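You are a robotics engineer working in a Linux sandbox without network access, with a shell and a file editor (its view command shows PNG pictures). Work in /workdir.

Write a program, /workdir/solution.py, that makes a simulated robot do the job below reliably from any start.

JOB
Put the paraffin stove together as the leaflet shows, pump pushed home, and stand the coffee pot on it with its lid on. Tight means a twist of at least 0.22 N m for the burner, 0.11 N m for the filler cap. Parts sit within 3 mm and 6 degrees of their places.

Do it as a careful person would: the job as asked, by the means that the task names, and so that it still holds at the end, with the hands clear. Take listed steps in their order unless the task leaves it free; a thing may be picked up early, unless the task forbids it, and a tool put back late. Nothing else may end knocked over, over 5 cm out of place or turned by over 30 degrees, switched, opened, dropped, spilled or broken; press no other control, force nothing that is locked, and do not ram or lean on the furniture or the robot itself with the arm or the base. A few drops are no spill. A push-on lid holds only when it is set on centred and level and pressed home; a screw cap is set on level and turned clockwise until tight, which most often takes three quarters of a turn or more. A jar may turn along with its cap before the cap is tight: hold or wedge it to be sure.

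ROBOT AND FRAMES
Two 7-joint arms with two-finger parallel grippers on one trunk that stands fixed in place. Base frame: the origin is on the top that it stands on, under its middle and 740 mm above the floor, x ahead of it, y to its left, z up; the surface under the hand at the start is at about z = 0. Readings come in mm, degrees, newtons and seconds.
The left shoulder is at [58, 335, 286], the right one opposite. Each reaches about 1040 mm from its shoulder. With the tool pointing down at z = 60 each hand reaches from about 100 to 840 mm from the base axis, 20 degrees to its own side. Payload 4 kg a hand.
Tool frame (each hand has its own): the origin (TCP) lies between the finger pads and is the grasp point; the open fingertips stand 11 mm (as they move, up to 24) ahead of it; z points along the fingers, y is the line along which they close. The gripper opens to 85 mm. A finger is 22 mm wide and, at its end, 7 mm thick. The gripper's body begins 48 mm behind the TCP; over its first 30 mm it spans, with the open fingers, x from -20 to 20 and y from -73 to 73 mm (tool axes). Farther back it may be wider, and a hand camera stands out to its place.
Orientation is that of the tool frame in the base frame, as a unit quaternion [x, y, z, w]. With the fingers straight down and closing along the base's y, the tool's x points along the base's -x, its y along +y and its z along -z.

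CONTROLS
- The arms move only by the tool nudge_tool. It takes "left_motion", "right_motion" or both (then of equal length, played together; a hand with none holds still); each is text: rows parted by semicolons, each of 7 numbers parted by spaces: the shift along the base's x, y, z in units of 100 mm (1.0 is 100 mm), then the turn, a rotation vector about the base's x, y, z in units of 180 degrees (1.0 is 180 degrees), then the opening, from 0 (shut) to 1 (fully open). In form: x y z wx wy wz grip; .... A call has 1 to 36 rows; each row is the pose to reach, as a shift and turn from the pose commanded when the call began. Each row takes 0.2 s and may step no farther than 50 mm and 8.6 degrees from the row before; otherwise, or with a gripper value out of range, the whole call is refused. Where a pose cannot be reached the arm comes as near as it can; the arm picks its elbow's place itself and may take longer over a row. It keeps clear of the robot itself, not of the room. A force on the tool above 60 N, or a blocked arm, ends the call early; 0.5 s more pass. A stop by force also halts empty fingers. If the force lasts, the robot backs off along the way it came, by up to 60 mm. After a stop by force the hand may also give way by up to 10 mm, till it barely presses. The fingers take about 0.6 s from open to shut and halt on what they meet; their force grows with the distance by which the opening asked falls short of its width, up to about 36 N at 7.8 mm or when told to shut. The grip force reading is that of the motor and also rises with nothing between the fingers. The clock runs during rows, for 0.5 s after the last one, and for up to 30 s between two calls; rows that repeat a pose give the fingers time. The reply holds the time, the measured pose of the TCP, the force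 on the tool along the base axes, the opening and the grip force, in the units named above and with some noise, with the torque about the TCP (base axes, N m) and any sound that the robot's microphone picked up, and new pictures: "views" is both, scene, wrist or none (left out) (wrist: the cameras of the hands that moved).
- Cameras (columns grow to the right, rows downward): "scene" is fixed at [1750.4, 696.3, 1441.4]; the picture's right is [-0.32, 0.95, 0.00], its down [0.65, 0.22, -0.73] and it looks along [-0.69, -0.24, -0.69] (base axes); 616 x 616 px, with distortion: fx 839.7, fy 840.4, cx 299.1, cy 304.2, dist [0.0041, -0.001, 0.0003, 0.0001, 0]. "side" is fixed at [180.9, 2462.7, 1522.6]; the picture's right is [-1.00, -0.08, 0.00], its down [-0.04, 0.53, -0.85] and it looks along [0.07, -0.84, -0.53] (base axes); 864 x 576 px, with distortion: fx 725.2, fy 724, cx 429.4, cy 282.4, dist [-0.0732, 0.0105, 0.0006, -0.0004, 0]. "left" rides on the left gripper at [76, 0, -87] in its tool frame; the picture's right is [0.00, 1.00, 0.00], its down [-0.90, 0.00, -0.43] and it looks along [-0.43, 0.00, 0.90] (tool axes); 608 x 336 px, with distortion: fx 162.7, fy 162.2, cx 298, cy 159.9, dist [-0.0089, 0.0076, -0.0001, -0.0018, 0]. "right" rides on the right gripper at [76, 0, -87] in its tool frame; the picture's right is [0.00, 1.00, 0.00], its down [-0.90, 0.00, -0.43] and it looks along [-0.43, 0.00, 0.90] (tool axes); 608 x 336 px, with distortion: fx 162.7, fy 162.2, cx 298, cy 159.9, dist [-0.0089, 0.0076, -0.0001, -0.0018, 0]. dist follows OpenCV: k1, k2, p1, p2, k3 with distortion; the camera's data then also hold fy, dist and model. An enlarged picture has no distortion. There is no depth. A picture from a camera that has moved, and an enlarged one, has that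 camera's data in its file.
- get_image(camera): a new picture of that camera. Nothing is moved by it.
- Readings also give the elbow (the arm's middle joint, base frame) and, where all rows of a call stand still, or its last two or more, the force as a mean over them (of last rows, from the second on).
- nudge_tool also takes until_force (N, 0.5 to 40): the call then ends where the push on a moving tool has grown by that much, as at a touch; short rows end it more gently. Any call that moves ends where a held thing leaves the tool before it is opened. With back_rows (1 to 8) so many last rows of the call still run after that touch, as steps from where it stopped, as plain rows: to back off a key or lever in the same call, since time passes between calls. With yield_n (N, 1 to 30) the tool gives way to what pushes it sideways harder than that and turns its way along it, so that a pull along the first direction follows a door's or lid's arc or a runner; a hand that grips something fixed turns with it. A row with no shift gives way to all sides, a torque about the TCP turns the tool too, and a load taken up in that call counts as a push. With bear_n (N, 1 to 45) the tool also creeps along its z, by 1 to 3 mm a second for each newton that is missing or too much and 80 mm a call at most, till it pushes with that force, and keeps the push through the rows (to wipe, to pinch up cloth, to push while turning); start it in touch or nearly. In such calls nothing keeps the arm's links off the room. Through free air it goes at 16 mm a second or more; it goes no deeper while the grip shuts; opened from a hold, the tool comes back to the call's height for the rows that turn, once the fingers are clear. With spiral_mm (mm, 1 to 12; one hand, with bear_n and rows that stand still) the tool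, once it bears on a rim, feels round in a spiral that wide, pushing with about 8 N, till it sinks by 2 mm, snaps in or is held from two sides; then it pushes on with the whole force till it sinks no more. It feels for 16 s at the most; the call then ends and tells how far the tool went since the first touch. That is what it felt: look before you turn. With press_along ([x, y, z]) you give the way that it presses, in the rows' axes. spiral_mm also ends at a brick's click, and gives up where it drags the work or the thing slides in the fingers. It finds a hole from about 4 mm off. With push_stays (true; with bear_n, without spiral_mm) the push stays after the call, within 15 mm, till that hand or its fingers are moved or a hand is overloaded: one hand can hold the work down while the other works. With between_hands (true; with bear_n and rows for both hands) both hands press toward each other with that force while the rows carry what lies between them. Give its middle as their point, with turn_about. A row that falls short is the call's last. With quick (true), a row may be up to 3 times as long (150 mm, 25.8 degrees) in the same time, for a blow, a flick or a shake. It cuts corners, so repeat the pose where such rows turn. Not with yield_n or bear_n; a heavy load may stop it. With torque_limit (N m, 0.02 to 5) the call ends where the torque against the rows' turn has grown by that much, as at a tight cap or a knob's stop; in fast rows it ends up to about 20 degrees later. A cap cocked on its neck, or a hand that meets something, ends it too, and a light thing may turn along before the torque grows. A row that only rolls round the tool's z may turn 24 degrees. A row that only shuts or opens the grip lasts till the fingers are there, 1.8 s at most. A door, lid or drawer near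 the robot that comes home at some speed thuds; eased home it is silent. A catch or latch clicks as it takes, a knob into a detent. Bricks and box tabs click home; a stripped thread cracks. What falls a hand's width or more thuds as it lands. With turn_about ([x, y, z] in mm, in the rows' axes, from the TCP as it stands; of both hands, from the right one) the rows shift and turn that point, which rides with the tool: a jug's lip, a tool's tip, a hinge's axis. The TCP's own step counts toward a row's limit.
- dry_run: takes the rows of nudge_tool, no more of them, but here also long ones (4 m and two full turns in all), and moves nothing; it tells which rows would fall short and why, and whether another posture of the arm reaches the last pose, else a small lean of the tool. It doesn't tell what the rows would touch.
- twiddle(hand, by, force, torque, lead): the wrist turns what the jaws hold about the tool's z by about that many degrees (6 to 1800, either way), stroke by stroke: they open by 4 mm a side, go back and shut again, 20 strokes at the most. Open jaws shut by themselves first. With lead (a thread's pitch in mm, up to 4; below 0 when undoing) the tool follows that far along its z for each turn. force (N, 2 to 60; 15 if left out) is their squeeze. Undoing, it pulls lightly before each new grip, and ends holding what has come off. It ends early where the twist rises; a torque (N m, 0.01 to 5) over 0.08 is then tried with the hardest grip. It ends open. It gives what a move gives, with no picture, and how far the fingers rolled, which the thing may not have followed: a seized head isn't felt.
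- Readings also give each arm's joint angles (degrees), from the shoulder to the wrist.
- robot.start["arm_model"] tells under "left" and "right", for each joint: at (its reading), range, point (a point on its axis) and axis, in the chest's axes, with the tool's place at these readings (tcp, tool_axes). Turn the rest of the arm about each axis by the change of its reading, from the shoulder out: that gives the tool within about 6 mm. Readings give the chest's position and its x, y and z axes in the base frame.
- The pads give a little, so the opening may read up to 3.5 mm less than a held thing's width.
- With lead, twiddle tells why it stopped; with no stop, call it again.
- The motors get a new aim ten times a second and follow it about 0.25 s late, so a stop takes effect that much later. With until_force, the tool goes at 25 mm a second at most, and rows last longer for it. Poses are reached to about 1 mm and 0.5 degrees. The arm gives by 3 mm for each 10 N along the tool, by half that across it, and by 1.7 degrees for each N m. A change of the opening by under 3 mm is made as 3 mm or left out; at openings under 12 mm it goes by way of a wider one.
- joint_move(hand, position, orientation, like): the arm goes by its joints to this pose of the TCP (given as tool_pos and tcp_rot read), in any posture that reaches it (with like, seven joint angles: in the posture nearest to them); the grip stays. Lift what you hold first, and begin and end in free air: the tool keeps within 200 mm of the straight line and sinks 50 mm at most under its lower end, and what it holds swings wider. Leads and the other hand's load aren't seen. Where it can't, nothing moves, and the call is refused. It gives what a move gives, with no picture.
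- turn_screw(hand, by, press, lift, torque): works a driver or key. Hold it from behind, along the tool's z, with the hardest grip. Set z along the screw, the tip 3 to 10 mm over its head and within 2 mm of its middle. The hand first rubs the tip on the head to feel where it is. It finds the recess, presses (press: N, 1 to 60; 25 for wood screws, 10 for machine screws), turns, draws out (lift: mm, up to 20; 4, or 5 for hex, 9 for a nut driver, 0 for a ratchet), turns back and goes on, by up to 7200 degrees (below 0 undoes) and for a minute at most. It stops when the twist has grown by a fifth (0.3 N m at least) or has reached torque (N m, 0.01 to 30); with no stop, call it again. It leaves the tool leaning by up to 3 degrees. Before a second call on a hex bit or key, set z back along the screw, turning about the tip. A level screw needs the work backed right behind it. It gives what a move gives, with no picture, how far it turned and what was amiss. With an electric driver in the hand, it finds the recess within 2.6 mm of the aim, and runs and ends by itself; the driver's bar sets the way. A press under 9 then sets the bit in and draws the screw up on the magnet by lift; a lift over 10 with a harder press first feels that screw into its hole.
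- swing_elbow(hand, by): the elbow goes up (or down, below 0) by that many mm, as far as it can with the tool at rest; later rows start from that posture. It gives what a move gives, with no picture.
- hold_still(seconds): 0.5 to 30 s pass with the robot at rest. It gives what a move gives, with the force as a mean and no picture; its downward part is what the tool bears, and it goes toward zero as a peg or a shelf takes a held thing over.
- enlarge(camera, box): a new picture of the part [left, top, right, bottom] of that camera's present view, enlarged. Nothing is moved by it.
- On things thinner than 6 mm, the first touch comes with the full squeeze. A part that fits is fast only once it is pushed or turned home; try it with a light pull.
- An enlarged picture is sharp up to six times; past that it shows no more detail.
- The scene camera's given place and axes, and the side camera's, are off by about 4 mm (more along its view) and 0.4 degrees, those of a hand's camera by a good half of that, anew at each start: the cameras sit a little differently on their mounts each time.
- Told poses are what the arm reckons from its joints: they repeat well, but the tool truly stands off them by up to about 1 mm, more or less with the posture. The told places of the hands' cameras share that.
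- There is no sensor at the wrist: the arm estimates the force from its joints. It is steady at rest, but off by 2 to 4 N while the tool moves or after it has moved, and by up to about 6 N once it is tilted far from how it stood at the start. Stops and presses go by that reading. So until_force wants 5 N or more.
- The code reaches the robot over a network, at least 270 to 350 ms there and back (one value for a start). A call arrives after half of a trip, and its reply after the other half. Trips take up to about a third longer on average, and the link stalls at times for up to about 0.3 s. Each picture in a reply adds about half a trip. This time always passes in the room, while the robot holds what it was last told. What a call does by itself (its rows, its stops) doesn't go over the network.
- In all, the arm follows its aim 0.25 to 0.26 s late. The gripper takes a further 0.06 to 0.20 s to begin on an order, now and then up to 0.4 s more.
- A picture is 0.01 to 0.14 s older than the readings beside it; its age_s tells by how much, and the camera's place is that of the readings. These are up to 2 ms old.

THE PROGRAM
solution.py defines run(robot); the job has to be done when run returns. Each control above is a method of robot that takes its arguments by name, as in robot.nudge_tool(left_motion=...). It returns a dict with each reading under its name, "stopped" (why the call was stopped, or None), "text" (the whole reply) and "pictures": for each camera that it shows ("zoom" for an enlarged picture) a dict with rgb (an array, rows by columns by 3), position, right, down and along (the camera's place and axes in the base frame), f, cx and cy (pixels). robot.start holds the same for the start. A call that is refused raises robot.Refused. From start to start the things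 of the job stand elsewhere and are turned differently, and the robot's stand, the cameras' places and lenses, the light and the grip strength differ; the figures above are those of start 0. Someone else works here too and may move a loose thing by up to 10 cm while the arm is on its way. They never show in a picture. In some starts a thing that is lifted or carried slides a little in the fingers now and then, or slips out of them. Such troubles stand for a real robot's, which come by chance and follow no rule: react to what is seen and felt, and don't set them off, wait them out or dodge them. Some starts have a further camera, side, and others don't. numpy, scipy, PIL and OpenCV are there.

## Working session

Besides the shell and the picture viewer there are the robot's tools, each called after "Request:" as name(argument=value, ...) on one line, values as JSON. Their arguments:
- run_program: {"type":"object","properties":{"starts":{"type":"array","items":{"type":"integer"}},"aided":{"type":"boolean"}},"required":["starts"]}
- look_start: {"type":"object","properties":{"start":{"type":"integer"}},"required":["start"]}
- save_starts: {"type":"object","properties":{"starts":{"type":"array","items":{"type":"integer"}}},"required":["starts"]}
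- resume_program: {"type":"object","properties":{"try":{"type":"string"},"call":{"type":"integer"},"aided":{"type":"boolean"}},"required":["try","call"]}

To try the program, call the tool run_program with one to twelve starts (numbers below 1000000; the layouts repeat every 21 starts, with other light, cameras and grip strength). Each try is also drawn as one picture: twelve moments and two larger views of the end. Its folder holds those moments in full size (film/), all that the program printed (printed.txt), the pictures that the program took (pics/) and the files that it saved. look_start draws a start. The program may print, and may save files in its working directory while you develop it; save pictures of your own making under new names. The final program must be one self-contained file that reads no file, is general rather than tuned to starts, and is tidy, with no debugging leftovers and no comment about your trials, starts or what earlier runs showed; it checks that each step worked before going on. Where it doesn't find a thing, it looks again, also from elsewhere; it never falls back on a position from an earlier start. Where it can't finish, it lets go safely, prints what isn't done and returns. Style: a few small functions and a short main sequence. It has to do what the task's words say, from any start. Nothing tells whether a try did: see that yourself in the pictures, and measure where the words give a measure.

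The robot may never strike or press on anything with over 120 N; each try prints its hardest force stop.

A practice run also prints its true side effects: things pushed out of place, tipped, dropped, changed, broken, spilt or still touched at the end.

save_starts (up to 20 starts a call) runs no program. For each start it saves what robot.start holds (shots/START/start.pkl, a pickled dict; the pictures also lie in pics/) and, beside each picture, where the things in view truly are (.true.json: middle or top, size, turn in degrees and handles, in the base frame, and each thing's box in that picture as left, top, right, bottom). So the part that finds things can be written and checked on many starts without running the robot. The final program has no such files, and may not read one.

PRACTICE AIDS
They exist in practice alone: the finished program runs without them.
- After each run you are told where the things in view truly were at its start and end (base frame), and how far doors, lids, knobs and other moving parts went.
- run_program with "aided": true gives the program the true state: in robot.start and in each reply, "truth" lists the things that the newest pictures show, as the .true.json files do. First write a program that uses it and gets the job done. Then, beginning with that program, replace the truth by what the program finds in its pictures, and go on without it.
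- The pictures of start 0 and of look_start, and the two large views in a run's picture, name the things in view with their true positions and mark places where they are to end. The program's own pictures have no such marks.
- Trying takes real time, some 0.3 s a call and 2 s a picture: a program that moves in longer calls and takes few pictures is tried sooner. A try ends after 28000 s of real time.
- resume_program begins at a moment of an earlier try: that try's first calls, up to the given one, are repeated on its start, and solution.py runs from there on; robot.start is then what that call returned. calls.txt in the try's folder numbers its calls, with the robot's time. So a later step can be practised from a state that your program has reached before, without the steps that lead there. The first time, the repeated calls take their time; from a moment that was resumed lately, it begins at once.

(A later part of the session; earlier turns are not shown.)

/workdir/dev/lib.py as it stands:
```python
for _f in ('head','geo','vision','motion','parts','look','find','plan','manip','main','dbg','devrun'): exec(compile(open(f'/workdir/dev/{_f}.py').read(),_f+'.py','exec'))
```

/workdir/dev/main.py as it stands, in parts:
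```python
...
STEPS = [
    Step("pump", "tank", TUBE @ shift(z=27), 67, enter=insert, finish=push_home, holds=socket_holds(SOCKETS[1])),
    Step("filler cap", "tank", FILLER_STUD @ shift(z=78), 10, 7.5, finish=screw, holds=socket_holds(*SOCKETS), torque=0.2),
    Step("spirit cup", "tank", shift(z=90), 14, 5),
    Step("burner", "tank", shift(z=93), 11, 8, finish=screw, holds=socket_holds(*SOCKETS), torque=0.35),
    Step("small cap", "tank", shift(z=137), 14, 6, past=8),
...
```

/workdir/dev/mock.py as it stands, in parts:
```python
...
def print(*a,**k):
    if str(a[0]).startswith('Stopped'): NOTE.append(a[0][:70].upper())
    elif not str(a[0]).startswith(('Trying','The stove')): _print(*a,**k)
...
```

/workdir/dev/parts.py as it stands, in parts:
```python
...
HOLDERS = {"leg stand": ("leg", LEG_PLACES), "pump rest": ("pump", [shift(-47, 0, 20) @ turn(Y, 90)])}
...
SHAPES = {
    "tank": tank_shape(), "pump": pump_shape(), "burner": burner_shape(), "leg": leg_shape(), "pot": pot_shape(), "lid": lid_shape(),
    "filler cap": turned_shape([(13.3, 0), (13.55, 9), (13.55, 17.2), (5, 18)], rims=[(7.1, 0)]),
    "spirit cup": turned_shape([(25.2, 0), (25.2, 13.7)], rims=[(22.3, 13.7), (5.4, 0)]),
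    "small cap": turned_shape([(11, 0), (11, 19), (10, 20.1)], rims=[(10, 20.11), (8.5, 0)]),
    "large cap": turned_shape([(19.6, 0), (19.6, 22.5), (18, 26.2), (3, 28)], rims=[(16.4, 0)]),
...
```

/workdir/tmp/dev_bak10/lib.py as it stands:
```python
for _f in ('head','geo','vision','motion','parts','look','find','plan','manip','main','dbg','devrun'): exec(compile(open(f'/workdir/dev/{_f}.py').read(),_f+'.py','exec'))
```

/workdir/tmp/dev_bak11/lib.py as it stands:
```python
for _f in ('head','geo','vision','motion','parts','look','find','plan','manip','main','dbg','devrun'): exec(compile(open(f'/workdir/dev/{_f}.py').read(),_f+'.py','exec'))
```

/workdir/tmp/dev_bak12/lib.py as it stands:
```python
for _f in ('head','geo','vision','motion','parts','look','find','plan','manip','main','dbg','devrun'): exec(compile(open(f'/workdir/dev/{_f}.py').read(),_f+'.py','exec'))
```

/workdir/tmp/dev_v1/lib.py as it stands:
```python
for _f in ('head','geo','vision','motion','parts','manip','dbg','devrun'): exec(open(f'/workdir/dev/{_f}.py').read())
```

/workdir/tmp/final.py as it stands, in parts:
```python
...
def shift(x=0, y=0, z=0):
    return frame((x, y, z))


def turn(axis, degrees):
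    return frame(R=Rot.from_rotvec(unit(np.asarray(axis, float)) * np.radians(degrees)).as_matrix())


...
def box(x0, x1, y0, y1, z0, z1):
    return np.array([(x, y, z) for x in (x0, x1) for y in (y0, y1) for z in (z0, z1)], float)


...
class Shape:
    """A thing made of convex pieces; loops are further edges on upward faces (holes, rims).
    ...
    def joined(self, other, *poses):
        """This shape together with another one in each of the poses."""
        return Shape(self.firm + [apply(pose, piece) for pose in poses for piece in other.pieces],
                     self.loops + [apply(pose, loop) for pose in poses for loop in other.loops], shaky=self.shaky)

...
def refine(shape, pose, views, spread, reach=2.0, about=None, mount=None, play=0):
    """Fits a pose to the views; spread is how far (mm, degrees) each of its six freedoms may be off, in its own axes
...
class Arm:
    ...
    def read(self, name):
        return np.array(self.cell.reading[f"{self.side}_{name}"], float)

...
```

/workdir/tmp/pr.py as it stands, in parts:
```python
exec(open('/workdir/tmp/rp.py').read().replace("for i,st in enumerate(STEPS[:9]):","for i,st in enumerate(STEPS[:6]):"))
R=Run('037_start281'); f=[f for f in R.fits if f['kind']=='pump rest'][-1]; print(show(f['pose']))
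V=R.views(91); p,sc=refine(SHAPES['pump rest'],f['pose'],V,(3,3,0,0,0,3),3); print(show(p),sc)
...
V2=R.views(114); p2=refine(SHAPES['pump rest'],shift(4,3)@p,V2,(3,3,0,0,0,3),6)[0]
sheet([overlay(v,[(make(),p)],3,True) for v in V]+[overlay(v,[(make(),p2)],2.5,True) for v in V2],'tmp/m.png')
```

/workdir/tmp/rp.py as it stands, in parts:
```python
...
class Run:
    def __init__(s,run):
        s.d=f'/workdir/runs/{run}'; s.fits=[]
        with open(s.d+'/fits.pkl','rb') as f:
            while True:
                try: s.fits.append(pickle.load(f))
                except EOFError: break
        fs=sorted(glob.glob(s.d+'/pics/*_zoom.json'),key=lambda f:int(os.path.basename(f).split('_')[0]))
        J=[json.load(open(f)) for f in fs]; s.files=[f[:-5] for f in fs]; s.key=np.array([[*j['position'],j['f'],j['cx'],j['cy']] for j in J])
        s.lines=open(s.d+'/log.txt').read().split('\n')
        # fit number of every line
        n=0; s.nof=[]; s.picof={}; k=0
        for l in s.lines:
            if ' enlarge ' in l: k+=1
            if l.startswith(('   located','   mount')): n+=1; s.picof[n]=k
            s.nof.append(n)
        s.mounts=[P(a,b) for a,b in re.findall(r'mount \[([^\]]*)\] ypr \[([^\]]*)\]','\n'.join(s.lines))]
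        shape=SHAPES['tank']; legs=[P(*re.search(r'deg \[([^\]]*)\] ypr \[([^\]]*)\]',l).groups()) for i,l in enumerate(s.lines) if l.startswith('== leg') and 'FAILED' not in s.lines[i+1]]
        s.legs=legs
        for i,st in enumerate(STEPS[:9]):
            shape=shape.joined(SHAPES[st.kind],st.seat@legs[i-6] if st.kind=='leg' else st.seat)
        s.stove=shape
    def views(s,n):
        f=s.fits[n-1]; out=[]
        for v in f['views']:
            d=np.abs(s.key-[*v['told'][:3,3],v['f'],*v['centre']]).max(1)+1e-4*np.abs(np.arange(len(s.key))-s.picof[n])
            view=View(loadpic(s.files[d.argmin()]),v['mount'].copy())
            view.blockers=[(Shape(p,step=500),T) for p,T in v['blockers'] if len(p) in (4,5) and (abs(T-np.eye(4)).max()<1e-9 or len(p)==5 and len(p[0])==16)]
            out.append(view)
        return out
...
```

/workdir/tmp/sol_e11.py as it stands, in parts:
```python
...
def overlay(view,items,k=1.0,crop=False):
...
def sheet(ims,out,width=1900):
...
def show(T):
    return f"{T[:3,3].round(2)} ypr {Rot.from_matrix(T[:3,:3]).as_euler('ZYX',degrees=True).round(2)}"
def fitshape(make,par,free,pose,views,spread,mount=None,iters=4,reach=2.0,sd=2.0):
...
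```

```bash
cd /workdir && cat > tmp/r1.py <<'E'
exec(open('/workdir/tmp/rp.py').read())
R=Run(sys.argv[1])
print('mounts',[show(m) for m in R.mounts])
for i,l in enumerate(R.lines):
    if l.startswith('   mount') or l.startswith('   fits'): print(l)
start=[i for i,l in enumerate(R.lines) if l.startswith('###### ring')][0]
for i,l in enumerate(R.lines[start:],start):
    if l.startswith('######') or l.startswith('plan'): print(l)
    if l.startswith('   located tank'): print(l[:90])
    if l.startswith('   located ring'):
        n=R.nof[i]; f=R.fits[n-1]
        if len(f['views'])<2: continue
        V=R.views(n); print(n,'ring',show(f['pose']))
        for v in V:
            m=min(R.mounts,key=lambda m:norm(m-v.mount))
            p,sc=refine(SHAPES['ring'],f['pose'],[v],(3,3,0.01,0.01,0.01,0),3)
            print('     cam',v.told[:3,3].round(),'corr',(inv(m)@v.mount)[:3,3].round(2),np.degrees(Rot.from_matrix((inv(m)@v.mount)[:3,:3]).as_rotvec()).round(2),'alone',(p-f['pose'])[:3,3].round(2),round(sc,2))
E
python3 tmp/r1.py 037_start272 2>&1 | head -90
```

```text
mounts ['[ 0.81  0.3  -1.02] ypr [ 0.36  0.19 -0.08]', '[-0.34 -0.42 -2.1 ] ypr [-0.15  0.15  0.37]']
   fits [0.34 0.54 0.54 0.54 0.54 0.54 0.54 0.54 0.54]
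   mount [ 0.81  0.3  -1.02] ypr [ 0.36  0.19 -0.08] tank [467.99 278.77   0.  ] ypr [-61.39   0.01   0.  ] 0.54 12
   fits [0.53 0.53 0.53 0.53 0.53 0.53 0.53 0.53 0.53]
   mount [-0.34 -0.42 -2.1 ] ypr [-0.15  0.15  0.37] tank [467.47 277.89   0.  ] ypr [-61.07   0.01   0.  ] 0.53 7
###### ring
plan ring left 0.6 grasp 9 first 0.2 None
   located tank 0.40 [537.65  57.89  -0.52] ypr [44.95 -0.   -0.  ] moved [-0.44 -0.07 -0.
97 ring [538.82  57.17 223.39] ypr [-74.6   -0.45  -0.05]
     cam [628.  22. 334.] corr [0.22 0.89 1.53] [-0.01  0.16 -0.01] alone [-0.02 -0.04 -0.  ] 0.59
     cam [ 636. -305.  287.] corr [-0.1  -1.38  0.93] [-0.12 -0.1   0.12] alone [ 0.2   1.01 -0.01] 0.7
   located tank 0.39 [537.38  58.19  -0.75] ypr [44.85 -0.   -0.  ] moved [ 0.02  0.41 -0.
99 ring [537.94  57.66 191.47] ypr [-75.18   0.14  -0.1 ]
     cam [627.  21. 301.] corr [0.33 0.87 1.67] [ 0.07  0.1  -0.09] alone [-0.03 -0.05 -0.  ] 0.6
     cam [ 636. -306.  287.] corr [-0.09 -1.62  1.15] [-0.13 -0.09  0.15] alone [0.34 0.76 0.  ] 0.71
   located tank 0.41 [537.36  57.62  -0.49] ypr [45.01 -0.   -0.  ] moved [-0.42 -0.4   0.
101 ring [538.37  57.17 175.61] ypr [43.74 -0.01 -0.26]
     cam [626.  21. 354.] corr [0.49 1.05 1.48] [-0.02  0.18 -0.09] alone [-0.34 -0.07 -0.01] 0.46
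     cam [ 636. -306.  287.] corr [-0.13 -1.63  0.97] [-0.14 -0.05  0.12] alone [ 0.08  0.49 -0.  ] 0.73
###### review
   located tank 0.47 [538.46  56.72  -1.37] ypr [45.56 -0.   -0.  ] moved [ 0.14 -1.41 -0.
103 ring [539.63  57.59 175.35] ypr [41.21 -0.1   0.38]
     cam [589. 248. 379.] corr [-0.59 -0.05  1.7 ] [ 0.04  0.09 -0.07] alone [-0.3  -0.15 -0.  ] 0.57
     cam [332. 112. 334.] corr [ 0.53 -1.33  1.27] [-0.07 -0.03 -0.01] alone [ 0.22  0.07 -0.  ] 0.72
###### ring
plan ring left 0.6 grasp 9 first 0.3 None
   located tank 0.38 [538.03  59.04  -1.04] ypr [44.82 -0.   -0.  ] moved [1.36 1.94 0.33]
107 ring [538.21  56.04 221.8 ] ypr [-74.55  -0.46   0.02]
     cam [627.  22. 333.] corr [-0.24  0.2   1.2 ] [0.02 0.12 0.03] alone [-0.01 -0.02 -0.  ] 0.68
     cam [ 636. -307.  286.] corr [-0.47 -1.8   1.72] [-0.13 -0.14  0.12] alone [ 0.15  0.51 -0.  ] 0.84
   located tank 0.40 [537.16  57.79  -0.69] ypr [46.13 -0.   -0.  ] moved [-1.5  -0.28  0.
109 ring [537.27  58.44 191.35] ypr [-75.11   0.37  -0.05]
     cam [627.  24. 302.] corr [-0.2   1.3   0.63] [ 0.01  0.23 -0.35] alone [-0.02  0.02  0.  ] 0.64
     cam [ 636. -307.  286.] corr [-0.55 -1.73  1.11] [-0.14  0.04  0.06] alone [ 0.14 -0.38 -0.  ] 0.58
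   located tank 0.39 [536.72  57.24  -0.41] ypr [46.62 -0.   -0.  ] moved [-0.7  -0.06  0.
111 ring [540.    58.53 175.54] ypr [46.63  0.1  -0.08]
     cam [628.  25. 355.] corr [-0.12 -0.34 -0.46] [-0.03 -0.03  0.16] alone [0.02 0.03 0.  ] 0.66
     cam [ 636. -307.  286.] corr [-0.67 -1.48  0.61] [-0.14  0.13  0.  ] alone [-2.3 -1.5  0. ] 0.7
###### ring
plan ring left 0.6 grasp 0 first 0.3 None
   located tank 0.50 [538.51  57.32   0.18] ypr [45.1 -0.  -0. ] moved [ 1.28 -1.25  0.59]
115 ring [538.22  58.58 223.65] ypr [46.81 -0.37 -0.07]
     cam [631.  47. 334.] corr [ 0.56 -0.6   1.31] [ 0.06  0.04 -0.18] alone [ 0.01  0.01 -0.  ] 0.38
     cam [294.  -8. 253.] corr [ 0.41 -1.34  0.23] [-0.23 -0.02  0.06] alone [0.38 0.15 0.  ] 0.78
   located tank 0.52 [538.19  57.19   0.46] ypr [44.9 -0.  -0. ] moved [-0.31  0.14  0.28]
117 ring [539.36  58.01 191.8 ] ypr [45.4  -0.11 -0.29]
     cam [631.  43. 302.] corr [ 0.43 -1.15  2.7 ] [ 0.05  0.01 -0.23] alone [-0.12  0.01 -0.  ] 0.28
     cam [295.  -8. 252.] corr [ 0.3  -1.13 -0.03] [-0.23 -0.05  0.08] alone [ 0.14 -0.27  0.  ] 0.68
   located tank 0.50 [538.26  57.26   0.39] ypr [45.07 -0.   -0.  ] moved [ 0.09 -0.   -0.
119 ring [538.15  55.52 176.11] ypr [44.49 -0.22 -0.29]
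     cam [631.  42. 356.] corr [ 0.44 -0.78  1.93] [ 0.06  0.04 -0.22] alone [-0.49  0.75 -0.01] 0.33
     cam [294.  -8. 252.] corr [ 0.11 -1.38  0.14] [-0.25 -0.02  0.11] alone [0.58 0.65 0.  ] 0.68
###### review
   located tank 0.47 [538.39  57.45   0.24] ypr [45.1 -0.  -0. ] moved [ 0.23  0.04 -0.15]
121 ring [537.4   55.72 176.87] ypr [43.97 -0.07 -0.35]
     cam [400. -85. 380.] corr [ 0.03  0.88 -1.03] [ 0.05 -0.03 -0.02] alone [0.07 0.05 0.  ] 0.69
     cam [ 645. -126.  336.] corr [-0.1  -0.92  0.73] [-0.12 -0.11  0.11] alone [-0.36 -0.18 -0.  ] 0.59
###### ring
plan ring right 0.6 grasp 9 first 0.3 None
   located tank 0.49 [538.04  58.06  -0.22] ypr [45.48 -0.   -0.  ] moved [ 0.18  0.68 -0.
125 ring [537.02  55.7  224.09] ypr [-75.03  -0.49   0.67]
     cam [625.  22. 336.] corr [-0.51 -0.67  0.72] [ 0.05  0.16 -0.11] alone [-0.01  0.02 -0.  ] 0.66
     cam [603. 300. 253.] corr [ 0.55  1.14 -0.74] [-0.57  0.07  0.45] alone [ 2.35 -3.48  0.05] 0.52
   located tank 0.47 [538.    58.05  -0.16] ypr [45.3 -0.  -0. ] moved [-0.03  0.02  0.06]
127 ring [538.26  57.1  191.89] ypr [-74.4   -0.38  -0.26]
     cam [628.  24. 302.] corr [-0.4  -0.75  1.44] [ 0.1   0.15 -0.11] alone [-0.02  0.07 -0.  ] 0.46
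     cam [603. 300. 253.] corr [ 0.78  1.24 -0.85] [-0.58  0.05  0.41] alone [ 1.88 -0.41 -0.  ] 0.56
   located tank 0.48 [538.23  58.26  -0.03] ypr [45.35 -0.   -0.  ] moved [ 0.31 -0.01  0.
129 ring [539.14  58.55 175.59] ypr [44.73  0.13 -0.57]
     cam [627.  23. 356.] corr [-0.34 -0.49  0.9 ] [ 0.05  0.12 -0.05] alone [-0.18 -0.04 -0.01] 0.56
     cam [603. 300. 253.] corr [ 0.83  1.05 -0.78] [-0.59  0.06  0.44] alone [ 0.86 -0.44  0.01] 0.58
###### review
   located tank 0.46 [538.68  56.94  -1.5 ] ypr [45.53 -0.   -0.  ] moved [-0.62 -1.24 -1.
131 ring [540.31  58.69 175.37] ypr [45.98 -0.14  0.28]
     cam [590. 250. 379.] corr [-0.46  0.03  1.49] [ 0.04  0.06 -0.07] alone [-0.15 -0.23 -0.  ] 0.56
     cam [333. 113. 334.] corr [ 0.57 -1.45  1.48] [-0.07 -0.03 -0.01] alone [ 0.27  0.06 -0.  ] 0.69
###### ring
plan ring left 0.6 grasp 0 first 0.3 None
   located tank 0.49 [538.25  57.13   0.45] ypr [44.96 -0.   -0.  ] moved [-0.17  0.44  1.
135 ring [539.33  57.94 221.4 ] ypr [45.5   1.29  0.51]
     cam [633.  45. 332.] corr [ 0.57 -0.94  2.06] [ 0.06  0.03 -0.24] alone [-0.   -0.01 -0.  ] 0.46
     cam [297.  -8. 252.] corr [ 0.46 -1.19  0.12] [-0.22 -0.04  0.06] alone [-0.   0.5 -0. ] 0.54
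   located tank 0.49 [538.25  57.18   0.36] ypr [45.16 -0.   -0.  ] moved [ 0.04  0.03 -0.
137 ring [538.56  58.08 193.69] ypr [44.9  -1.33 -0.29]
     cam [629.  42. 305.] corr [ 0.5  -1.23  2.79] [ 0.07  0.07 -0.27] alone [0.17 0.24 0.01] 0.27
     cam [297.  -8. 252.] corr [ 0.3  -1.08  0.11] [-0.21 -0.01  0.08] alone [-0.03  0.01  0.  ] 0.8
   located tank 0.49 [538.25  57.15   0.42] ypr [44.98 -0.   -0.  ] moved [-0.02 -0.02  0.
139 ring [540.07  58.51 191.8 ] ypr [45.09 -0.33 -0.  ]
     cam [631.  43. 302.] corr [ 0.53 -1.25  2.77] [ 0.07  0.03 -0.24] alone [0.14 0.08 0.  ] 0.28
     cam [297.  -8. 252.] corr [ 0.33 -1.12  0.11] [-0.2  -0.04  0.1 ] alone [ 0.12 -0.33 -0.  ] 0.69
```

```bash
cd /workdir && cat > tmp/pr2.py <<'E'
exec(open('/workdir/tmp/rp.py').read().replace("for i,st in enumerate(STEPS[:9]):","for i,st in enumerate(STEPS[:6]):"))
ims=[]
def make(L=50,W=17,h0=5,x1=14,x2=-40,t=3.7,yi=9,h=22,b=13):
    P=[box(-L,L,-W,W,0,h0)]
    for x in (x1,x2): P+=[box(x-t,x+t,-W,W,h0,b),box(x-t,x+t,yi,W,b,h),box(x-t,x+t,-W,-yi,b,h)]
    return Shape(P,step=1)
pump=HOLDERS['pump rest'][1][0]
for run in ('037_start281','037_start272','037_start286'):
    R=Run(run); n=[i for i,f in enumerate(R.fits) if f['kind']=='pump rest'][-1]; f=R.fits[n]
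    V=R.views(n+1); s=make().joined(SHAPES['pump'],pump)
    p,sc=refine(s,f['pose'],V,(3,3,0,0,0,3),3); print(run,show(f['pose']),show(p),sc)
    ims+=[overlay(v,[(s,p)],1.6,True) for v in V]
sheet(ims,'tmp/m.png')
E
python3 tmp/pr2.py
```

```text
037_start281 [330.9   26.85   0.01] ypr [-67.81   0.     0.  ] [329.96  26.38   0.01] ypr [-68.03   0.     0.  ] 0.34389901082386837
037_start272 [610.95 474.21   0.03] ypr [ 8.33 -0.    0.01] [611.76 474.24   0.03] ypr [ 8.61 -0.    0.01] 0.3125663846787702
037_start286 [820.69  -8.16  -0.02] ypr [21.85  0.    0.01] [821.24  -8.9   -0.02] ypr [22.18  0.    0.01] 0.3314323966687623
```

View /workdir/tmp/m.png

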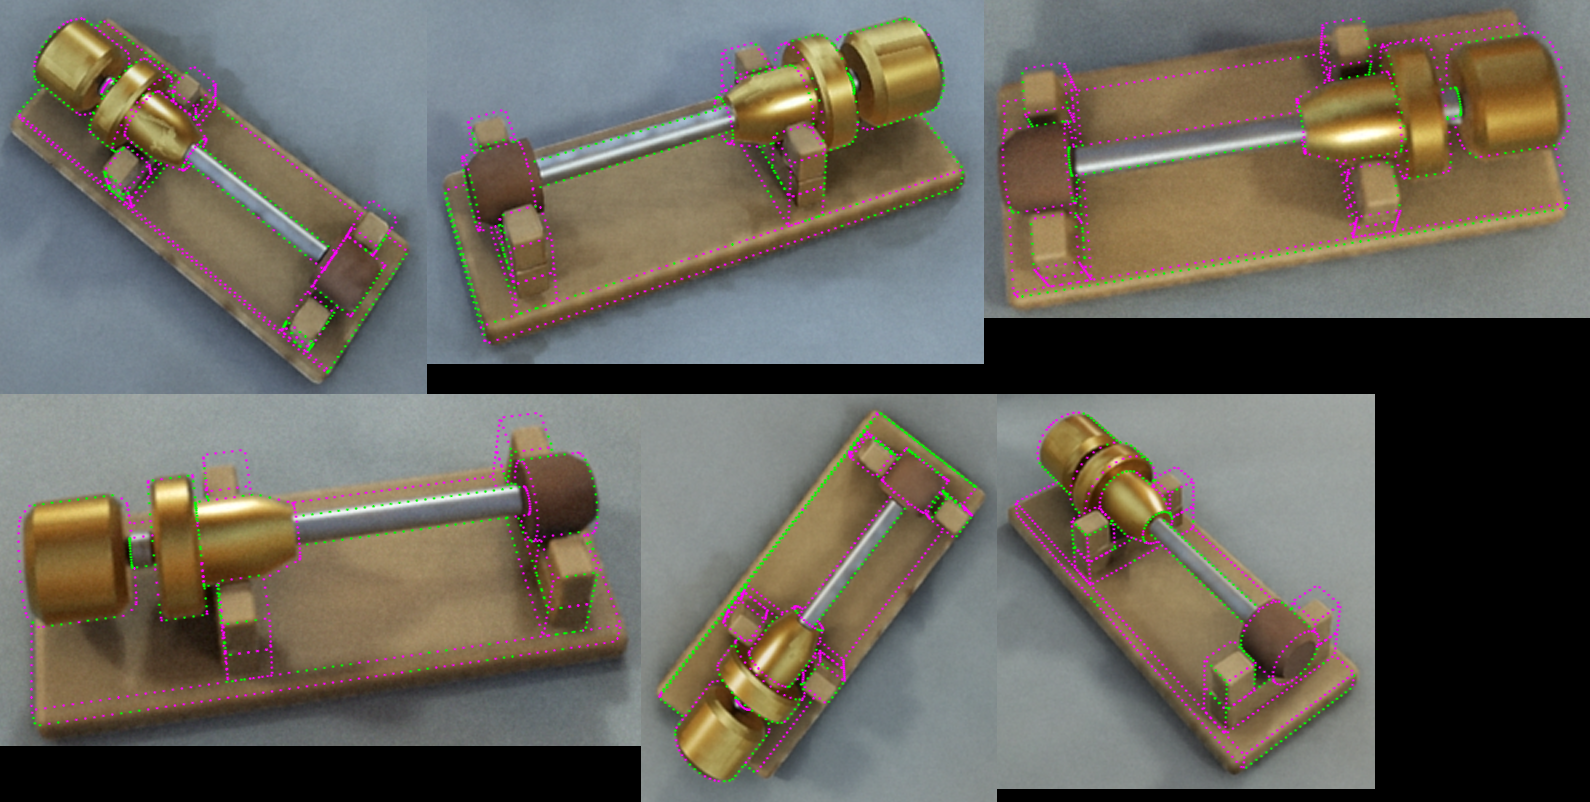

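```bash
cd /workdir && cat > tmp/pr3.py <<'E'
exec(open('/workdir/tmp/rp.py').read().replace("for i,st in enumerate(STEPS[:9]):","for i,st in enumerate(STEPS[:6]):"))
ims=[]
def make(L,W,h0,x1,x2,t,yi,yo,h,px,pz,b=13):
    P=[box(-L,L,-W,W,0,h0)]
    for x in (x1,x2): P+=[box(x-t,x+t,-yi,yi,h0,b),box(x-t,x+t,yi,yo,h0,h),box(x-t,x+t,-yo,-yi,h0,h)]
    return Shape(P,step=1).joined(SHAPES['pump'],shift(px,0,pz)@turn(Y,90))
par0=dict(L=50,W=20,h0=5,x1=13.5,x2=-41,t=3,yi=8,yo=14,h=21,px=-47,pz=20)
for run in ('037_start281','037_start272','037_start286','037_start273'):
    R=Run(run); n=[i for i,f in enumerate(R.fits) if f['kind']=='pump rest'][-1]; f=R.fits[n]
    V=R.views(n+1)
    par,p=fitshape(make,par0,list(par0),f['pose'],V,(3,3,0.3,0,0,3),sd=1)
    ims+=[overlay(v,[(make(**par),p)],1.6,True) for v in V]
sheet(ims[:6],'tmp/m.png')
E
python3 tmp/pr3.py
```

```text
score 0.467 [331.    26.96  -0.23] ypr [-67.79   0.     0.  ]
L=49.90(0.11) W=19.98(0.06) h0=5.23(0.21) x1=13.80(0.21) x2=-40.15(0.15) t=3.02(0.09) yi=8.48(0.16) yo=14.53(0.21) h=21.61(0.31) px=-46.60(0.14) pz=19.18(0.20)
score 0.445 [610.83 474.57   1.02] ypr [ 8.7  -0.    0.01]
L=50.10(0.11) W=19.87(0.06) h0=3.70(0.24) x1=14.23(0.18) x2=-40.31(0.16) t=2.85(0.10) yi=8.35(0.19) yo=14.84(0.21) h=20.25(0.35) px=-46.47(0.14) pz=19.83(0.21)
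score 0.472 [820.54  -8.23   1.36] ypr [22.36  0.    0.01]
L=49.95(0.12) W=19.79(0.05) h0=3.63(0.23) x1=14.48(0.21) x2=-40.05(0.17) t=3.00(0.11) yi=8.30(0.13) yo=14.50(0.14) h=20.34(0.30) px=-47.08(0.15) pz=20.04(0.21)
score 0.112 [ 562.29 -142.87   -0.69] ypr [-125.91    0.01   -0.01]
L=49.86(0.22) W=19.89(0.12) h0=4.83(0.40) x1=13.56(0.34) x2=-41.27(0.28) t=2.95(0.18) yi=7.41(0.41) yo=13.38(0.26) h=21.08(0.60) px=-47.28(0.24) pz=20.32(0.33)
```

```bash
cd /workdir && grep -n "FAILED\|######" runs/037_start269/log.txt | head -30; n=$(grep -n "no clear way" runs/037_start269/log.txt | head -1 | cut -d: -f1); sed -n "$((n-32)),$((n+3))p" runs/037_start269/log.txt | cut -c1-230; cat dev/devrun.py | head -73; cat dev/mock.py
```

```text
241:###### pump
316:###### filler cap
402:###### spirit cup
451:###### burner
517:!!!! FAILED the right hand found no clear way
519:###### burner
544:!!!! FAILED the right hand found no clear way
546:###### burner
568:!!!! FAILED the right hand found no clear way
570:###### burner
684:###### small cap
731:###### large cap
780:###### leg
829:###### leg
878:###### leg
928:###### ring
974:###### review
988:###### pot
1036:###### review
1061:###### lid
1111:###### review
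#373 t=1019.2 nudge_tool  L p=[420.2, -39.3, 97.7] F=[0.4, -1.9, -0.7] T=[0.38, 0.08, 0.14] w=61.2 g=0.1 
#374 t=None enlarge {'camera': 'left', 'box': [221, 122, 374, 206]} 
   located burner 0.67 [420.01 -39.73  -0.2 ] ypr [120.  -0.   0.] moved [-0.25  0.14 -0.19] ypr [-0. -0.  0.] [0.67 0.67 0.27 0.28]
#375 t=1021.0 nudge_tool  L p=[419.6, -39.9, 96.9] F=[0.7, -0.3, -0.9] T=[0.19, 0.06, 0.18] w=61.2 g=0.0 
#376 t=1023.6 nudge_tool {'until_force': 12} L p=[419.9, -39.8, 55.4] F=[1.1, -0.8, -0.2] T=[0.03, 0.22, 0.19] w=61.2 g=0.1 
#377 t=1025.5 nudge_tool  L p=[420.1, -39.6, 55.4] F=[1.0, -0.7, -0.5] T=[0.04, 0.19, 0.21] w=47.6 g=33.8 
#378 t=1027.7 nudge_tool  L p=[419.9, -39.2, 115.9] F=[0.1, 0.1, -2.9] T=[-0.02, 0.2, -0.01] w=47.6 g=33.6 
#379 t=1030.7 joint_move  L p=[421.7, -38.9, 230.5] F=[1.4, -1.4, -2.9] T=[0.28, 0.21, -0.09] w=47.6 g=34.2 q=[44, 32, -3, 78, 2, 71, 13] 
#380 t=1032.6 joint_move  L p=[239.6, -58.7, 229.7] F=[1.2, -1.5, -1.0] T=[0.28, 0.21, -0.05] w=47.6 g=34.0 q=[64, 20, -2, 96, 1, 63, -6] 
#381 t=1034.0 joint_move  L p=[240.3, -59.3, 198.8] F=[-0.2, -1.0, -1.4] T=[0.07, -0.01, 0.24] w=47.6 g=34.0 q=[66, 23, 1, 99, 0, 58, -5] 
#382 t=1038.0 joint_move  R p=[346.0, -436.8, 609.8] F=[0.6, 0.4, 0.4] T=[-0.06, 0.47, -0.18] w=39.1 g=0.2 q=[-14, -10, 2, 63, 4, 102, 8] 
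#383 t=1040.9 joint_move  R p=[330.2, -239.5, 625.2] F=[0.4, -0.6, -0.6] T=[0.16, 0.43, -0.22] w=39.1 g=0.0 q=[28, -16, 1, 66, 7, 99, 16] 
#384 t=1043.7 joint_move  R p=[203.9, -108.8, 639.3] F=[0.3, -0.8, -0.3] T=[0.19, 0.08, -0.37] w=39.1 g=0.1 q=[69, -21, 0, 69, 10, 96, 25] 
#385 t=1046.5 joint_move  R p=[40.8, -87.2, 653.5] F=[1.6, 0.2, 0.4] T=[0.34, 0.19, -0.06] w=39.1 g=0.0 q=[111, -27, 0, 72, 13, 93, 34] 
#386 t=1051.2 joint_move  R p=[138.5, -118.3, 376.1] F=[0.4, 0.8, 1.2] T=[0.03, 0.2, -0.11] w=39.1 g=0.1 q=[101, -23, -1, 116, 24, 80, 105] 
#387 t=None enlarge {'camera': 'left', 'box': [219, 143, 377, 231]} 
#388 t=None enlarge {'camera': 'left', 'box': [146, 35, 439, 197]} 
#389 t=None enlarge {'camera': 'right', 'box': [246, 104, 347, 160]} 
#390 t=None enlarge {'camera': 'right', 'box': [224, 57, 365, 136]} 
   located tank 0.59 [240.02 -59.38  -0.07] ypr [-44.54   0.     0.  ] moved [ 0.19  0.06 -0.07] ypr [ 0.07  0.   -0.  ] [0.59 0.59 0.59 0.59]
   located burner 0.71 [240.14 -59.3  143.15] ypr [120.37  -0.12   0.83] moved [ 0.1   0.09 -0.05] ypr [-0.04 -0.06  0.93] [0.71 0.71 0.71 0.71]
#391 t=1057.4 nudge_tool  L p=[239.1, -59.8, 165.4] F=[-0.5, -0.5, -0.7] T=[0.05, 0.08, 0.09] w=47.6 g=33.6 
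#392 t=None enlarge {'camera': 'left', 'box': [221, 147, 373, 231]} 
#393 t=None enlarge {'camera': 'left', 'box': [126, 26, 459, 211]} 
#394 t=None enlarge {'camera': 'right', 'box': [246, 97, 347, 153]} 
#395 t=None enlarge {'camera': 'right', 'box': [224, 57, 365, 136]} 
   located tank 0.58 [239.93 -59.61   0.18] ypr [-44.57   0.     0.  ] moved [ 0.09 -0.23  0.25] ypr [-0.03  0.   -0.  ] [0.58 0.58 0.58 0.58]
   located burner 0.69 [239.68 -59.78 110.8 ] ypr [120.47   0.12   0.29] moved [-0.16 -0.    0.64] ypr [0.   0.13 0.18] [0.69 0.69 0.69 0.69]
#396 t=1063.2 nudge_tool  L p=[239.1, -59.9, 161.8] F=[1.0, -1.0, -1.4] T=[0.19, 0.21, 0.2] w=47.6 g=33.6 
#397 t=1065.5 nudge_tool {'until_force': 9} L p=[239.6, -59.8, 154.7] F=[0.2, -0.7, -0.4] T=[0.15, 0.34, 0.29] w=47.6 g=34.2 stopped in row 7 (left hand): the force on the tool changed by as much as was asked; the commanded pose n
   lowered 6.92
#398 t=1066.9 nudge_tool  R p=[138.4, -118.2, 376.2] F=[0.5, 0.7, 1.2] T=[0.05, 0.19, -0.1] w=24.4 g=0.1 
!!!! FAILED the right hand found no clear way
#399 t=1083.1 nudge_tool  L p=[239.6, -59.8, 185.6] F=[0.5, -0.9, -1.2] T=[0.24, 0.08, 0.0] w=47.6 g=33.4 
###### burner
#400 t=1088.9 joint_move  R p=[40.6, -87.2, 653.7] F=[0.5, 0.7, -1.1] T=[0.34, -0.05, -0.13] w=24.4 g=0.0 q=[110, -26, 0, 72, 13, 93, 34] 
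# ---- development only
LOG = None
def log(*a):
    print(*a, file=LOG, flush=True)
LAX = False
class Counted:
    def __init__(self, robot):
        self.robot, self.n, self.start, self.Refused, self.t0 = robot, 0, robot.start, robot.Refused, time.process_time()
        self.seen = {}
    def __getattr__(self, name):
        def call(**a):
            self.n += 1
            try: r = getattr(self.robot, name)(**a)
            except self.Refused as e:
                log(f'#{self.n} {name} REFUSED {e}'); raise
            sides = [s for s in ('left', 'right') if f'{s}_motion' in a or a.get('hand') == s]
            opts = {k: v for k, v in a.items() if k not in ('left_motion', 'right_motion', 'position', 'orientation', 'like', 'hand')}
            extra = [l for l in r.get('text', '').split('\n') if l and not l.startswith(('time:', 'left_', 'right_', 'chest ', 'head pan', 'hardest press', 'stops so far', 'left joints allow', 'right joints allow', 'truth'))]
            if name == 'enlarge': extra = []
            if name == 'dry_run': sides, extra = [], extra[:2]
            log(f'#{self.n} t={r.get("time")} {name} {opts or ""}', *[f'{s[0].upper()} p={r[s + "_tool_pos"]} F={r[s + "_contact_force"]} T={r[s + "_ft_torque"]} w={r[s + "_opening"]} g={r[s + "_finger_force"]}' + (f' q={np.round(r[s + "_joint angles"]).astype(int).tolist()}' if name == 'joint_move' else '') for s in sides], ' | '.join(extra)[:420])
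            for t in r.get('truth') or []:
                key = t['name'] if t['name'] != 'stove leg' else None; v = (*t['centre'], t['tilt'], t['yaw'] if 'tank' in t['name'] or 'coffee pot' == t['name'][-10:] or not key else 0)
                if v not in self.seen.get(key, [])[-(1 if key else 9):]:
                    self.seen.setdefault(key, []).append(v); log('#0 T', t['name'], *(int(x) for x in v))
            return r
        return call
def at(t, dx=0, z=0, dyaw=0): return shift(t['centre'][0], t['centre'][1], z) @ turn(Z, t['yaw'] + dyaw) @ shift(dx)
def truth_poses(T):
    W = {}
    for t in T:
        n = t['name']
        simple = {'spirit cup': 'spirit cup', 'small burner cap': 'small cap', 'large burner cap': 'large cap', 'filler cap': 'filler cap', 'burner peg': 'peg', 'pot ring': 'ring', 'coffee pot lid': 'lid', 'copper coffee pot': 'pot', 'stove leaflet': 'leaflet'}
        if n in simple: W[simple[n]] = at(t)
        elif n == 'stove tank': W['tank'] = at(t, 2.5)
        elif n == 'pump plunger': W['pump'] = at(t, -48, 20, -90) @ turn(Y, 90); W['pump rest'] = at(t, 0, 0, -90)
        elif n == 'burner': W['burner'] = frame(t['centre']) @ turn(Y, t['tilt']) @ shift(z=-29)
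        elif n == 'leg stand': W['leg stand'] = at(t, 0, 0, -90)
    if 'leg stand' not in W:
        L = [t for t in T if t['name'] == 'stove leg']; t = dict(L[0], centre=np.mean([l['centre'] for l in L], 0)); W['leg stand'] = at(t, 6)
    return W
def layout_of(start):
    A = pickle.load(open('/workdir/tmp/allth.pkl', 'rb'))
    k = min(A, key=lambda k: sum(norm(np.subtract(t['centre'], A[k][t['name']]['centre'])) if t['name'] in A[k] else 100 for t in start['truth'] if t['name'] != 'stove leg'))
    return k, list(A[k].values())
def truth_world(cell, T):
    W = truth_poses(T)
    cell.things = [Thing(k, p) for k, p in W.items()] + [Thing('leg', W['leg stand'] @ p) for p in LEG_PLACES]
    if 'peg' in W:
        P = W['peg']; cell.wall = np.r_[P[:2, 1], P[:2, 1] @ P[:2, 3] + 575]
def save(cell, name):
    robot = cell.robot; cell.robot = None; pics = cell.reading.pop('pictures', None)
    pickle.dump(cell, open(f'ck_{name}_{robot.n}.pkl', 'wb')); cell.robot = robot
    log(f'==== checkpoint {name} call {robot.n} cpu {time.process_time() - robot.t0:.0f}')
def restore(robot, pattern):
    f = sorted(glob.glob('/workdir/runs/' + pattern))[-1]
    cell = pickle.load(open(f, 'rb')); cell.robot = robot; robot.n = int(f.split('_')[-1][:-4]); cell.reading.update(robot.start)
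    for h in cell.hands:
        if not hasattr(h, 'aim'): h.aim = h.pose
    return cell
def begin(robot):
    global LOG
    import __main__
    for c in (Cell, Hand, Arm, Thing, Shape, View):
        c.__module__ = '__main__'; setattr(__main__, c.__name__, c)
    LOG = open('log.txt', 'w')
    return Counted(robot)
SHOT = [0]
def keep(name, views, items):
    SHOT[0] += 1
    with open('fits.pkl', 'ab') as f:
        pickle.dump(dict(n=SHOT[0], kind=name, pose=items[0][1], pieces=len(items[0][0].pieces), views=[dict(told=v.told, mount=v.mount.copy(), f=v.f, centre=v.centre, blockers=[(s.pieces, p) for s, p in v.blockers if len(s.pieces) < 12]) for v in views]), f)
    sheet([overlay(v, items) for v in views], f'fit{SHOT[0]:03d}_{name.replace(" ", "_")}.jpg')
# kinematic mock of the whole program: python3 dev/mock.py [layouts]; layouts >= 21 are shuffled variants
import sys
exec(open('/workdir/dev/lib.py').read())
A=pickle.load(open('/workdir/tmp/allth.pkl','rb'))
V=os.environ.get('V')
class Mock:
    class Refused(Exception): pass
    def __init__(s,k):
        s.start=pickle.load(open(f'/workdir/shots/{k%21}/start.pkl','rb')); s.n=0; s.width={}; s.t0=0
    def put(s,h,q,w=None):
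        T=h.forward(q[None])[2][0]
        r={f'{h.side}_tool_pos':T[:3,3],f'{h.side}_tcp_rot':Rot.from_matrix(T[:3,:3]).as_quat(),f'{h.side}_joint angles':q*h.signs,'stopped':None,f'{h.side}_contact_force':np.zeros(3)}
        if w is not None: r[f'{h.side}_opening']=w
        return r
    def hand(s,side): return [h for h in CELL[0].hands if h.side==side][0]
    def joint_move(s,hand,position,like,orientation):
        h=s.hand(hand); s.n+=1; return s.put(h,np.array(like)*h.signs)
    def nudge_tool(s,**a):
        side='left' if 'left_motion' in a else 'right'; h=s.hand(side); v=np.array(a[side+'_motion'].split(';')[-1].split(),float)
        T=frame(h.aim[:3,3]+100*v[:3],Rot.from_rotvec(v[3:6]*np.pi).as_matrix()@h.aim[:3,:3]); q=h.inverse(T[None])[0]
        if apart(T,h.pose)[0]<.01 and apart(T,h.pose)[1]<.01: q=h.posture
        if not np.isfinite(h.strain(q[None])[0]): NOTE.append(f'ROW-OUT({side},{q.round().astype(int).tolist()})')
        return s.put(h,q,v[6]*85 if v[6]>0 else s.width.get(side,0))
    def twiddle(s,hand,**a): return dict(stopped='tight')
CELL=[None]; NOTE=[]; W={}
_init=Cell.__init__
def init(c,robot): _init(c,robot); CELL[0]=c
Cell.__init__=init
def begin(r): return r
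def _close(hand,thing,tool,grasp,_c=close_on):
    hand.cell.robot.width[hand.side]=grasp.width; _c(hand,thing,tool,grasp)
close_on=_close
def locate(cell,thing,views,guess,*a,**k):
    thing.pose=guess@shift(*RNG.normal(0,.3,2)) if tilt(guess)<1 and not any(h.held is thing for h in cell.hands) else guess; return .6
def refine(shape,pose,*a,**k): return pose,1
def among_things(c,t,v): return v
def keep(*a): pass
def evidence(*a): return 1
def search(shape,poses,*a): return [poses[len(poses)//2]]
class FV:
    def __init__(s,h): s.told=h.pose@h.camera; s.mount=h.mount
    pose=property(lambda s:s.told@s.mount)
    def clear(s,p): return np.ones(1,bool)
Hand.zoom=Hand.picture=lambda h,*a: FV(h)
Hand.mosaic=lambda h,p: [FV(h)]
def detect(cell,shape,rests,lookouts,*a):
    for k in ('table','leaflet'):
        if shape is SHAPES[k]: return [W[k]]
    t=[t for t in cell.things if t.shape is shape and t.lost][0]
    return [W[t.kind] if not getattr(t,'seen',0) and not setattr(t,'seen',1) and t.kind in ON_THE_TABLE else t.pose]
_gs=Hand.go_see
def gs(h,point,distance,slant,seen=(),ignored=(),across=0*X,busy=None):
    ok=_gs(h,point,distance,slant,seen,ignored,across,busy); r=unit((h.pose@h.camera)[:3,3]-point)
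    if across.any() and (not ok or abs(r@across)>.6 or r[2]>.85): NOTE.append(f'[{np.degrees(np.arccos(r[2])):.0f},{abs(r@across):.1f}]' if ok else '[NO VIEW]')
    return ok
Hand.go_see=gs
_rt=Arm.route
def rt(h,goal):
    t=time.time(); w=_rt(h,goal)
    if w is None:
        NOTE.append('~')
        if V:
            ob=h.cell.obstacles(extra=h.other.body_points()); ends=np.array([h.posture,goal])
            print('   no route',NOTE[-3:],h.side,ends.round().astype(int).tolist(),'gaps',h.clearance(ends,ob,load=True).round(),'other',h.other.posture.round().astype(int),f'{time.time()-t:.0f}s')
    return w
Arm.route=rt
def log(*a):
    if a[0]=='trouble': NOTE.append(f'T{a[1]}')
    if a[0]=='plan': NOTE.append(f'{a[2][0].upper()}{a[3]}'+('' if a[-1] is None else '=' if a[-1]=='over' else '>')+('i' if a[1]=='leg' and a[5]<9 else ''))
    if a[0]=='slide': NOTE.append(f'SLIDE{a[1:]}')
    if a[0]=='meeting': NOTE.append(f'M{a[1]}/{a[2]}')
    if a[0].startswith("######") and len(a)>1: NOTE.append('|'+a[1][:3])
    if a[0]=='!!!! FAILED': NOTE.append(f'FAILED({a[1]})')
_print=print
def print(*a,**k):
    if str(a[0]).startswith('Stopped'): NOTE.append(a[0][:70].upper())
    elif not str(a[0]).startswith(('Trying','The stove')): _print(*a,**k)
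def world(k):
    W.clear(); W.update(truth_poses(list(A[k%21].values())))
    if 'leaflet' not in W: W['leaflet']=W['peg']@shift(400,420)
    W['table']=W['peg']@shift(145,125)
    W['burner']=shift(*apply(W['burner'],29*Z)[:2])@turn(Z,RNG.uniform(0,360))@frame(apply(SHAPES['burner'].lying(68*X),29*Z)*[-1,-1,0])@SHAPES['burner'].lying(68*X) if k>=21 else BURNER.get(k,W['burner'])
    if k>=21:
        shapes={n:SHAPES[n].joined(SHAPES[HOLDERS[n][0]],*HOLDERS[n][1]) if n in HOLDERS else SHAPES[n] for n in ON_THE_TABLE+['leaflet']}
        trunk=Cell(Mock(k)).trunk
        for n in ON_THE_TABLE:
            if n=='peg': continue
            tree=cKDTree(np.vstack([trunk]+[apply(W[m],shapes[m].skin) for m in shapes if m!=n])[:,:2])
            for _ in range(30):
                c=frame(apply(W[n],shapes[n].middle)*[1,1,0]); T=shift(*RNG.normal(0,18,2))@c@turn(Z,RNG.uniform(-1,1)*{'tank':35,'leg stand':12,'pump rest':15}.get(n,180))@inv(c)@W[n]
                if tree.query(apply(T,shapes[n].skin)[:,:2])[0].min()>15: W[n]=T; break
BURNER=pickle.load(open('/workdir/tmp/burners.pkl','rb')) if os.path.exists('/workdir/tmp/burners.pkl') else {}
if __name__=='__main__':
  for k in ([int(a) for a in sys.argv[1:]] or range(21)):
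    t0=time.time(); RNG=np.random.default_rng(k); world(k); robot=Mock(k); NOTE.clear()
    run(robot)
    print(k,f'{time.time()-t0:.0f}s',robot.n,' '.join(NOTE),flush=True)
```

```bash
cd /workdir && for d in runs/035_* runs/036_* runs/037_*; do echo -n "${d:5} "; awk '/^###### review/{r=1;next} /^######/{r=0} /^== (ring|pot|lid)/{ printf "%s%s%s/%s ", (r?"":"("), substr($2,1,1), $4, $10 } /FAILED the (ring|pot|lid)/{printf "!! "}' $d/log.txt | sed 's/(\([rpl][0-9.]*\)[^ ]* /(\1) /g; s/\(r[0-9.]*\)\/[0-9.]*/\1/g; s/l[0-9.]*\/[0-9.]* //g; s/(l[0-9.]*) //g'; echo; done
```

```text
035_start221 (r0.4) r0.2 (p0.5) r0.8 p0.6/0.8 r0.5 p0.6/0.6 
035_start223 (r1.6) r1.8 !! (r1.8) r3.5 !! (r0.3) r1.4 !! r1.2 !! r1.2 (p2.1) r0.5 p2.0/0.9 !! r0.5 (p1.9) r1.5 p1.4/0.7 r1.7 p0.9/0.8 
035_start224 (r0.7) r0.6 !! r0.8 (p0.2) r2.1 p2.7/0.2 !! r2.1 !! !! (r1.3) r2.9 !! (r1.4) r0.7 (p0.5) r1.5 p0.9/0.4 !! r1.5 p0.8/0.4 r0.9 p1.9/1.3 
035_start226 (r1.4) r1.4 !! (r1.3) r1.2 (p0.8) r1.3 p1.3/0.4 r1.9 p1.8/0.2 
035_start229 (r0.8) r0.7 (p0.4) r0.9 p0.3/0.3 r1.0 p0.5/1.1 
035_start231 (r1.2) r1.2 (p0.4) r1.4 p0.4/0.4 r1.4 p0.9/0.4 
035_start232 (r0.5) r0.4 (p2.9) r0.2 p3.3/0.4 !! r0.3 (p0.7) r0.1 p0.7/0.5 r0.0 p0.9/0.5 
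035_start235 (r0.7) r0.8 (p0.5) r0.3 p1.3/0.5 r1.0 p1.8/0.9 
035_start239 !! (r1.4) r1.2 (p2.1) r1.0 p1.8/0.4 !! r1.0 (p0.9) r1.7 p1.5/0.2 !! r1.6 !! !! (r0.4) r0.9 (p0.3) r0.6 p0.8/0.6 !! r0.7 p0.9/0.6 r0.7 p0.9/0.6 
036_start254 (r0.6) r1.2 (p0.4) r2.0 p0.3/0.6 r1.9 p1.2/0.5 !! r1.9 !! (r0.7) r0.3 (p0.6) r0.5 p0.7/0.2 r0.5 p0.5/0.8 
036_start255 (r0.2) r0.2 (p1.0) r0.4 p2.3/0.6 !! r0.4 (p1.1) r0.5 p1.4/0.3 r0.2 p0.6/0.2 
036_start257 (r0.2) r1.4 (p1.0) r1.8 p1.0/0.2 r1.9 p1.0/0.9 
036_start258 (r0.4) r0.8 (p0.8) r0.9 p1.1/0.4 r0.7 p1.0/0.6 
036_start259 (r0.8) r1.0 (p1.1) r0.4 p1.0/0.4 r0.7 p0.8/0.6 
036_start261 (r1.3) r1.6 !! (r0.4) r0.6 (p0.4) r0.7 p0.8/0.7 r0.7 p1.3/1.9 
036_start262 (r0.4) r0.4 (p0.7) r0.3 p0.8/0.4 r0.2 p0.6/0.9 
036_start264 (r0.9) r1.6 !! (r0.3) r0.8 !! r0.6 !! r0.8 (p0.2) r0.7 p0.5/0.3 r0.6 p0.5/0.6 
036_start267 (r0.9) r0.8 (p2.0) r2.0 p1.1/0.3 r1.8 p0.9/0.7 
037_start269 (r0.0) r0.3 (p0.6) r1.2 p0.5/0.2 r1.0 p0.6/0.6 
037_start270 (r0.7) r1.2 (p0.4) r1.3 p0.8/1.5 r1.4 p1.0/1.9 
037_start272 (r1.1) r1.5 !! (r3.5) !! (r1.7) r2.0 !! (r0.9) r2.4 !! (r2.0) r2.7 !! (r0.9) r2.3 (p0.3) r2.5 p1.6/0.4 r2.5 p1.4/0.6 
037_start273 (r1.7) r1.7 !! (r1.0) r1.6 (p1.5) r2.2 p1.7/3.9 r2.1 p1.9/3.8 
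037_start277 (r0.2) r0.7 (p0.3) r1.1 p1.0/0.3 r0.6 p0.6/0.4 
037_start281 
037_start282 (r0.5) r0.7 (p0.7) r0.2 p1.5/1.0 r1.0 p1.2/0.9 
037_start285 (r0.4) r0.8 (p0.3) r1.6 p0.9/0.3 r1.1 p1.2/0.9 !! r1.0 (p0.9) r1.3 p0.9/0.2 r1.5 p0.9/0.9 
037_start286 (r1.3) r1.8 !! (r0.5) r0.7 !! !! r1.3 (p0.5) r0.9 p0.5/0.3 r0.9 p0.7/0.4 
```

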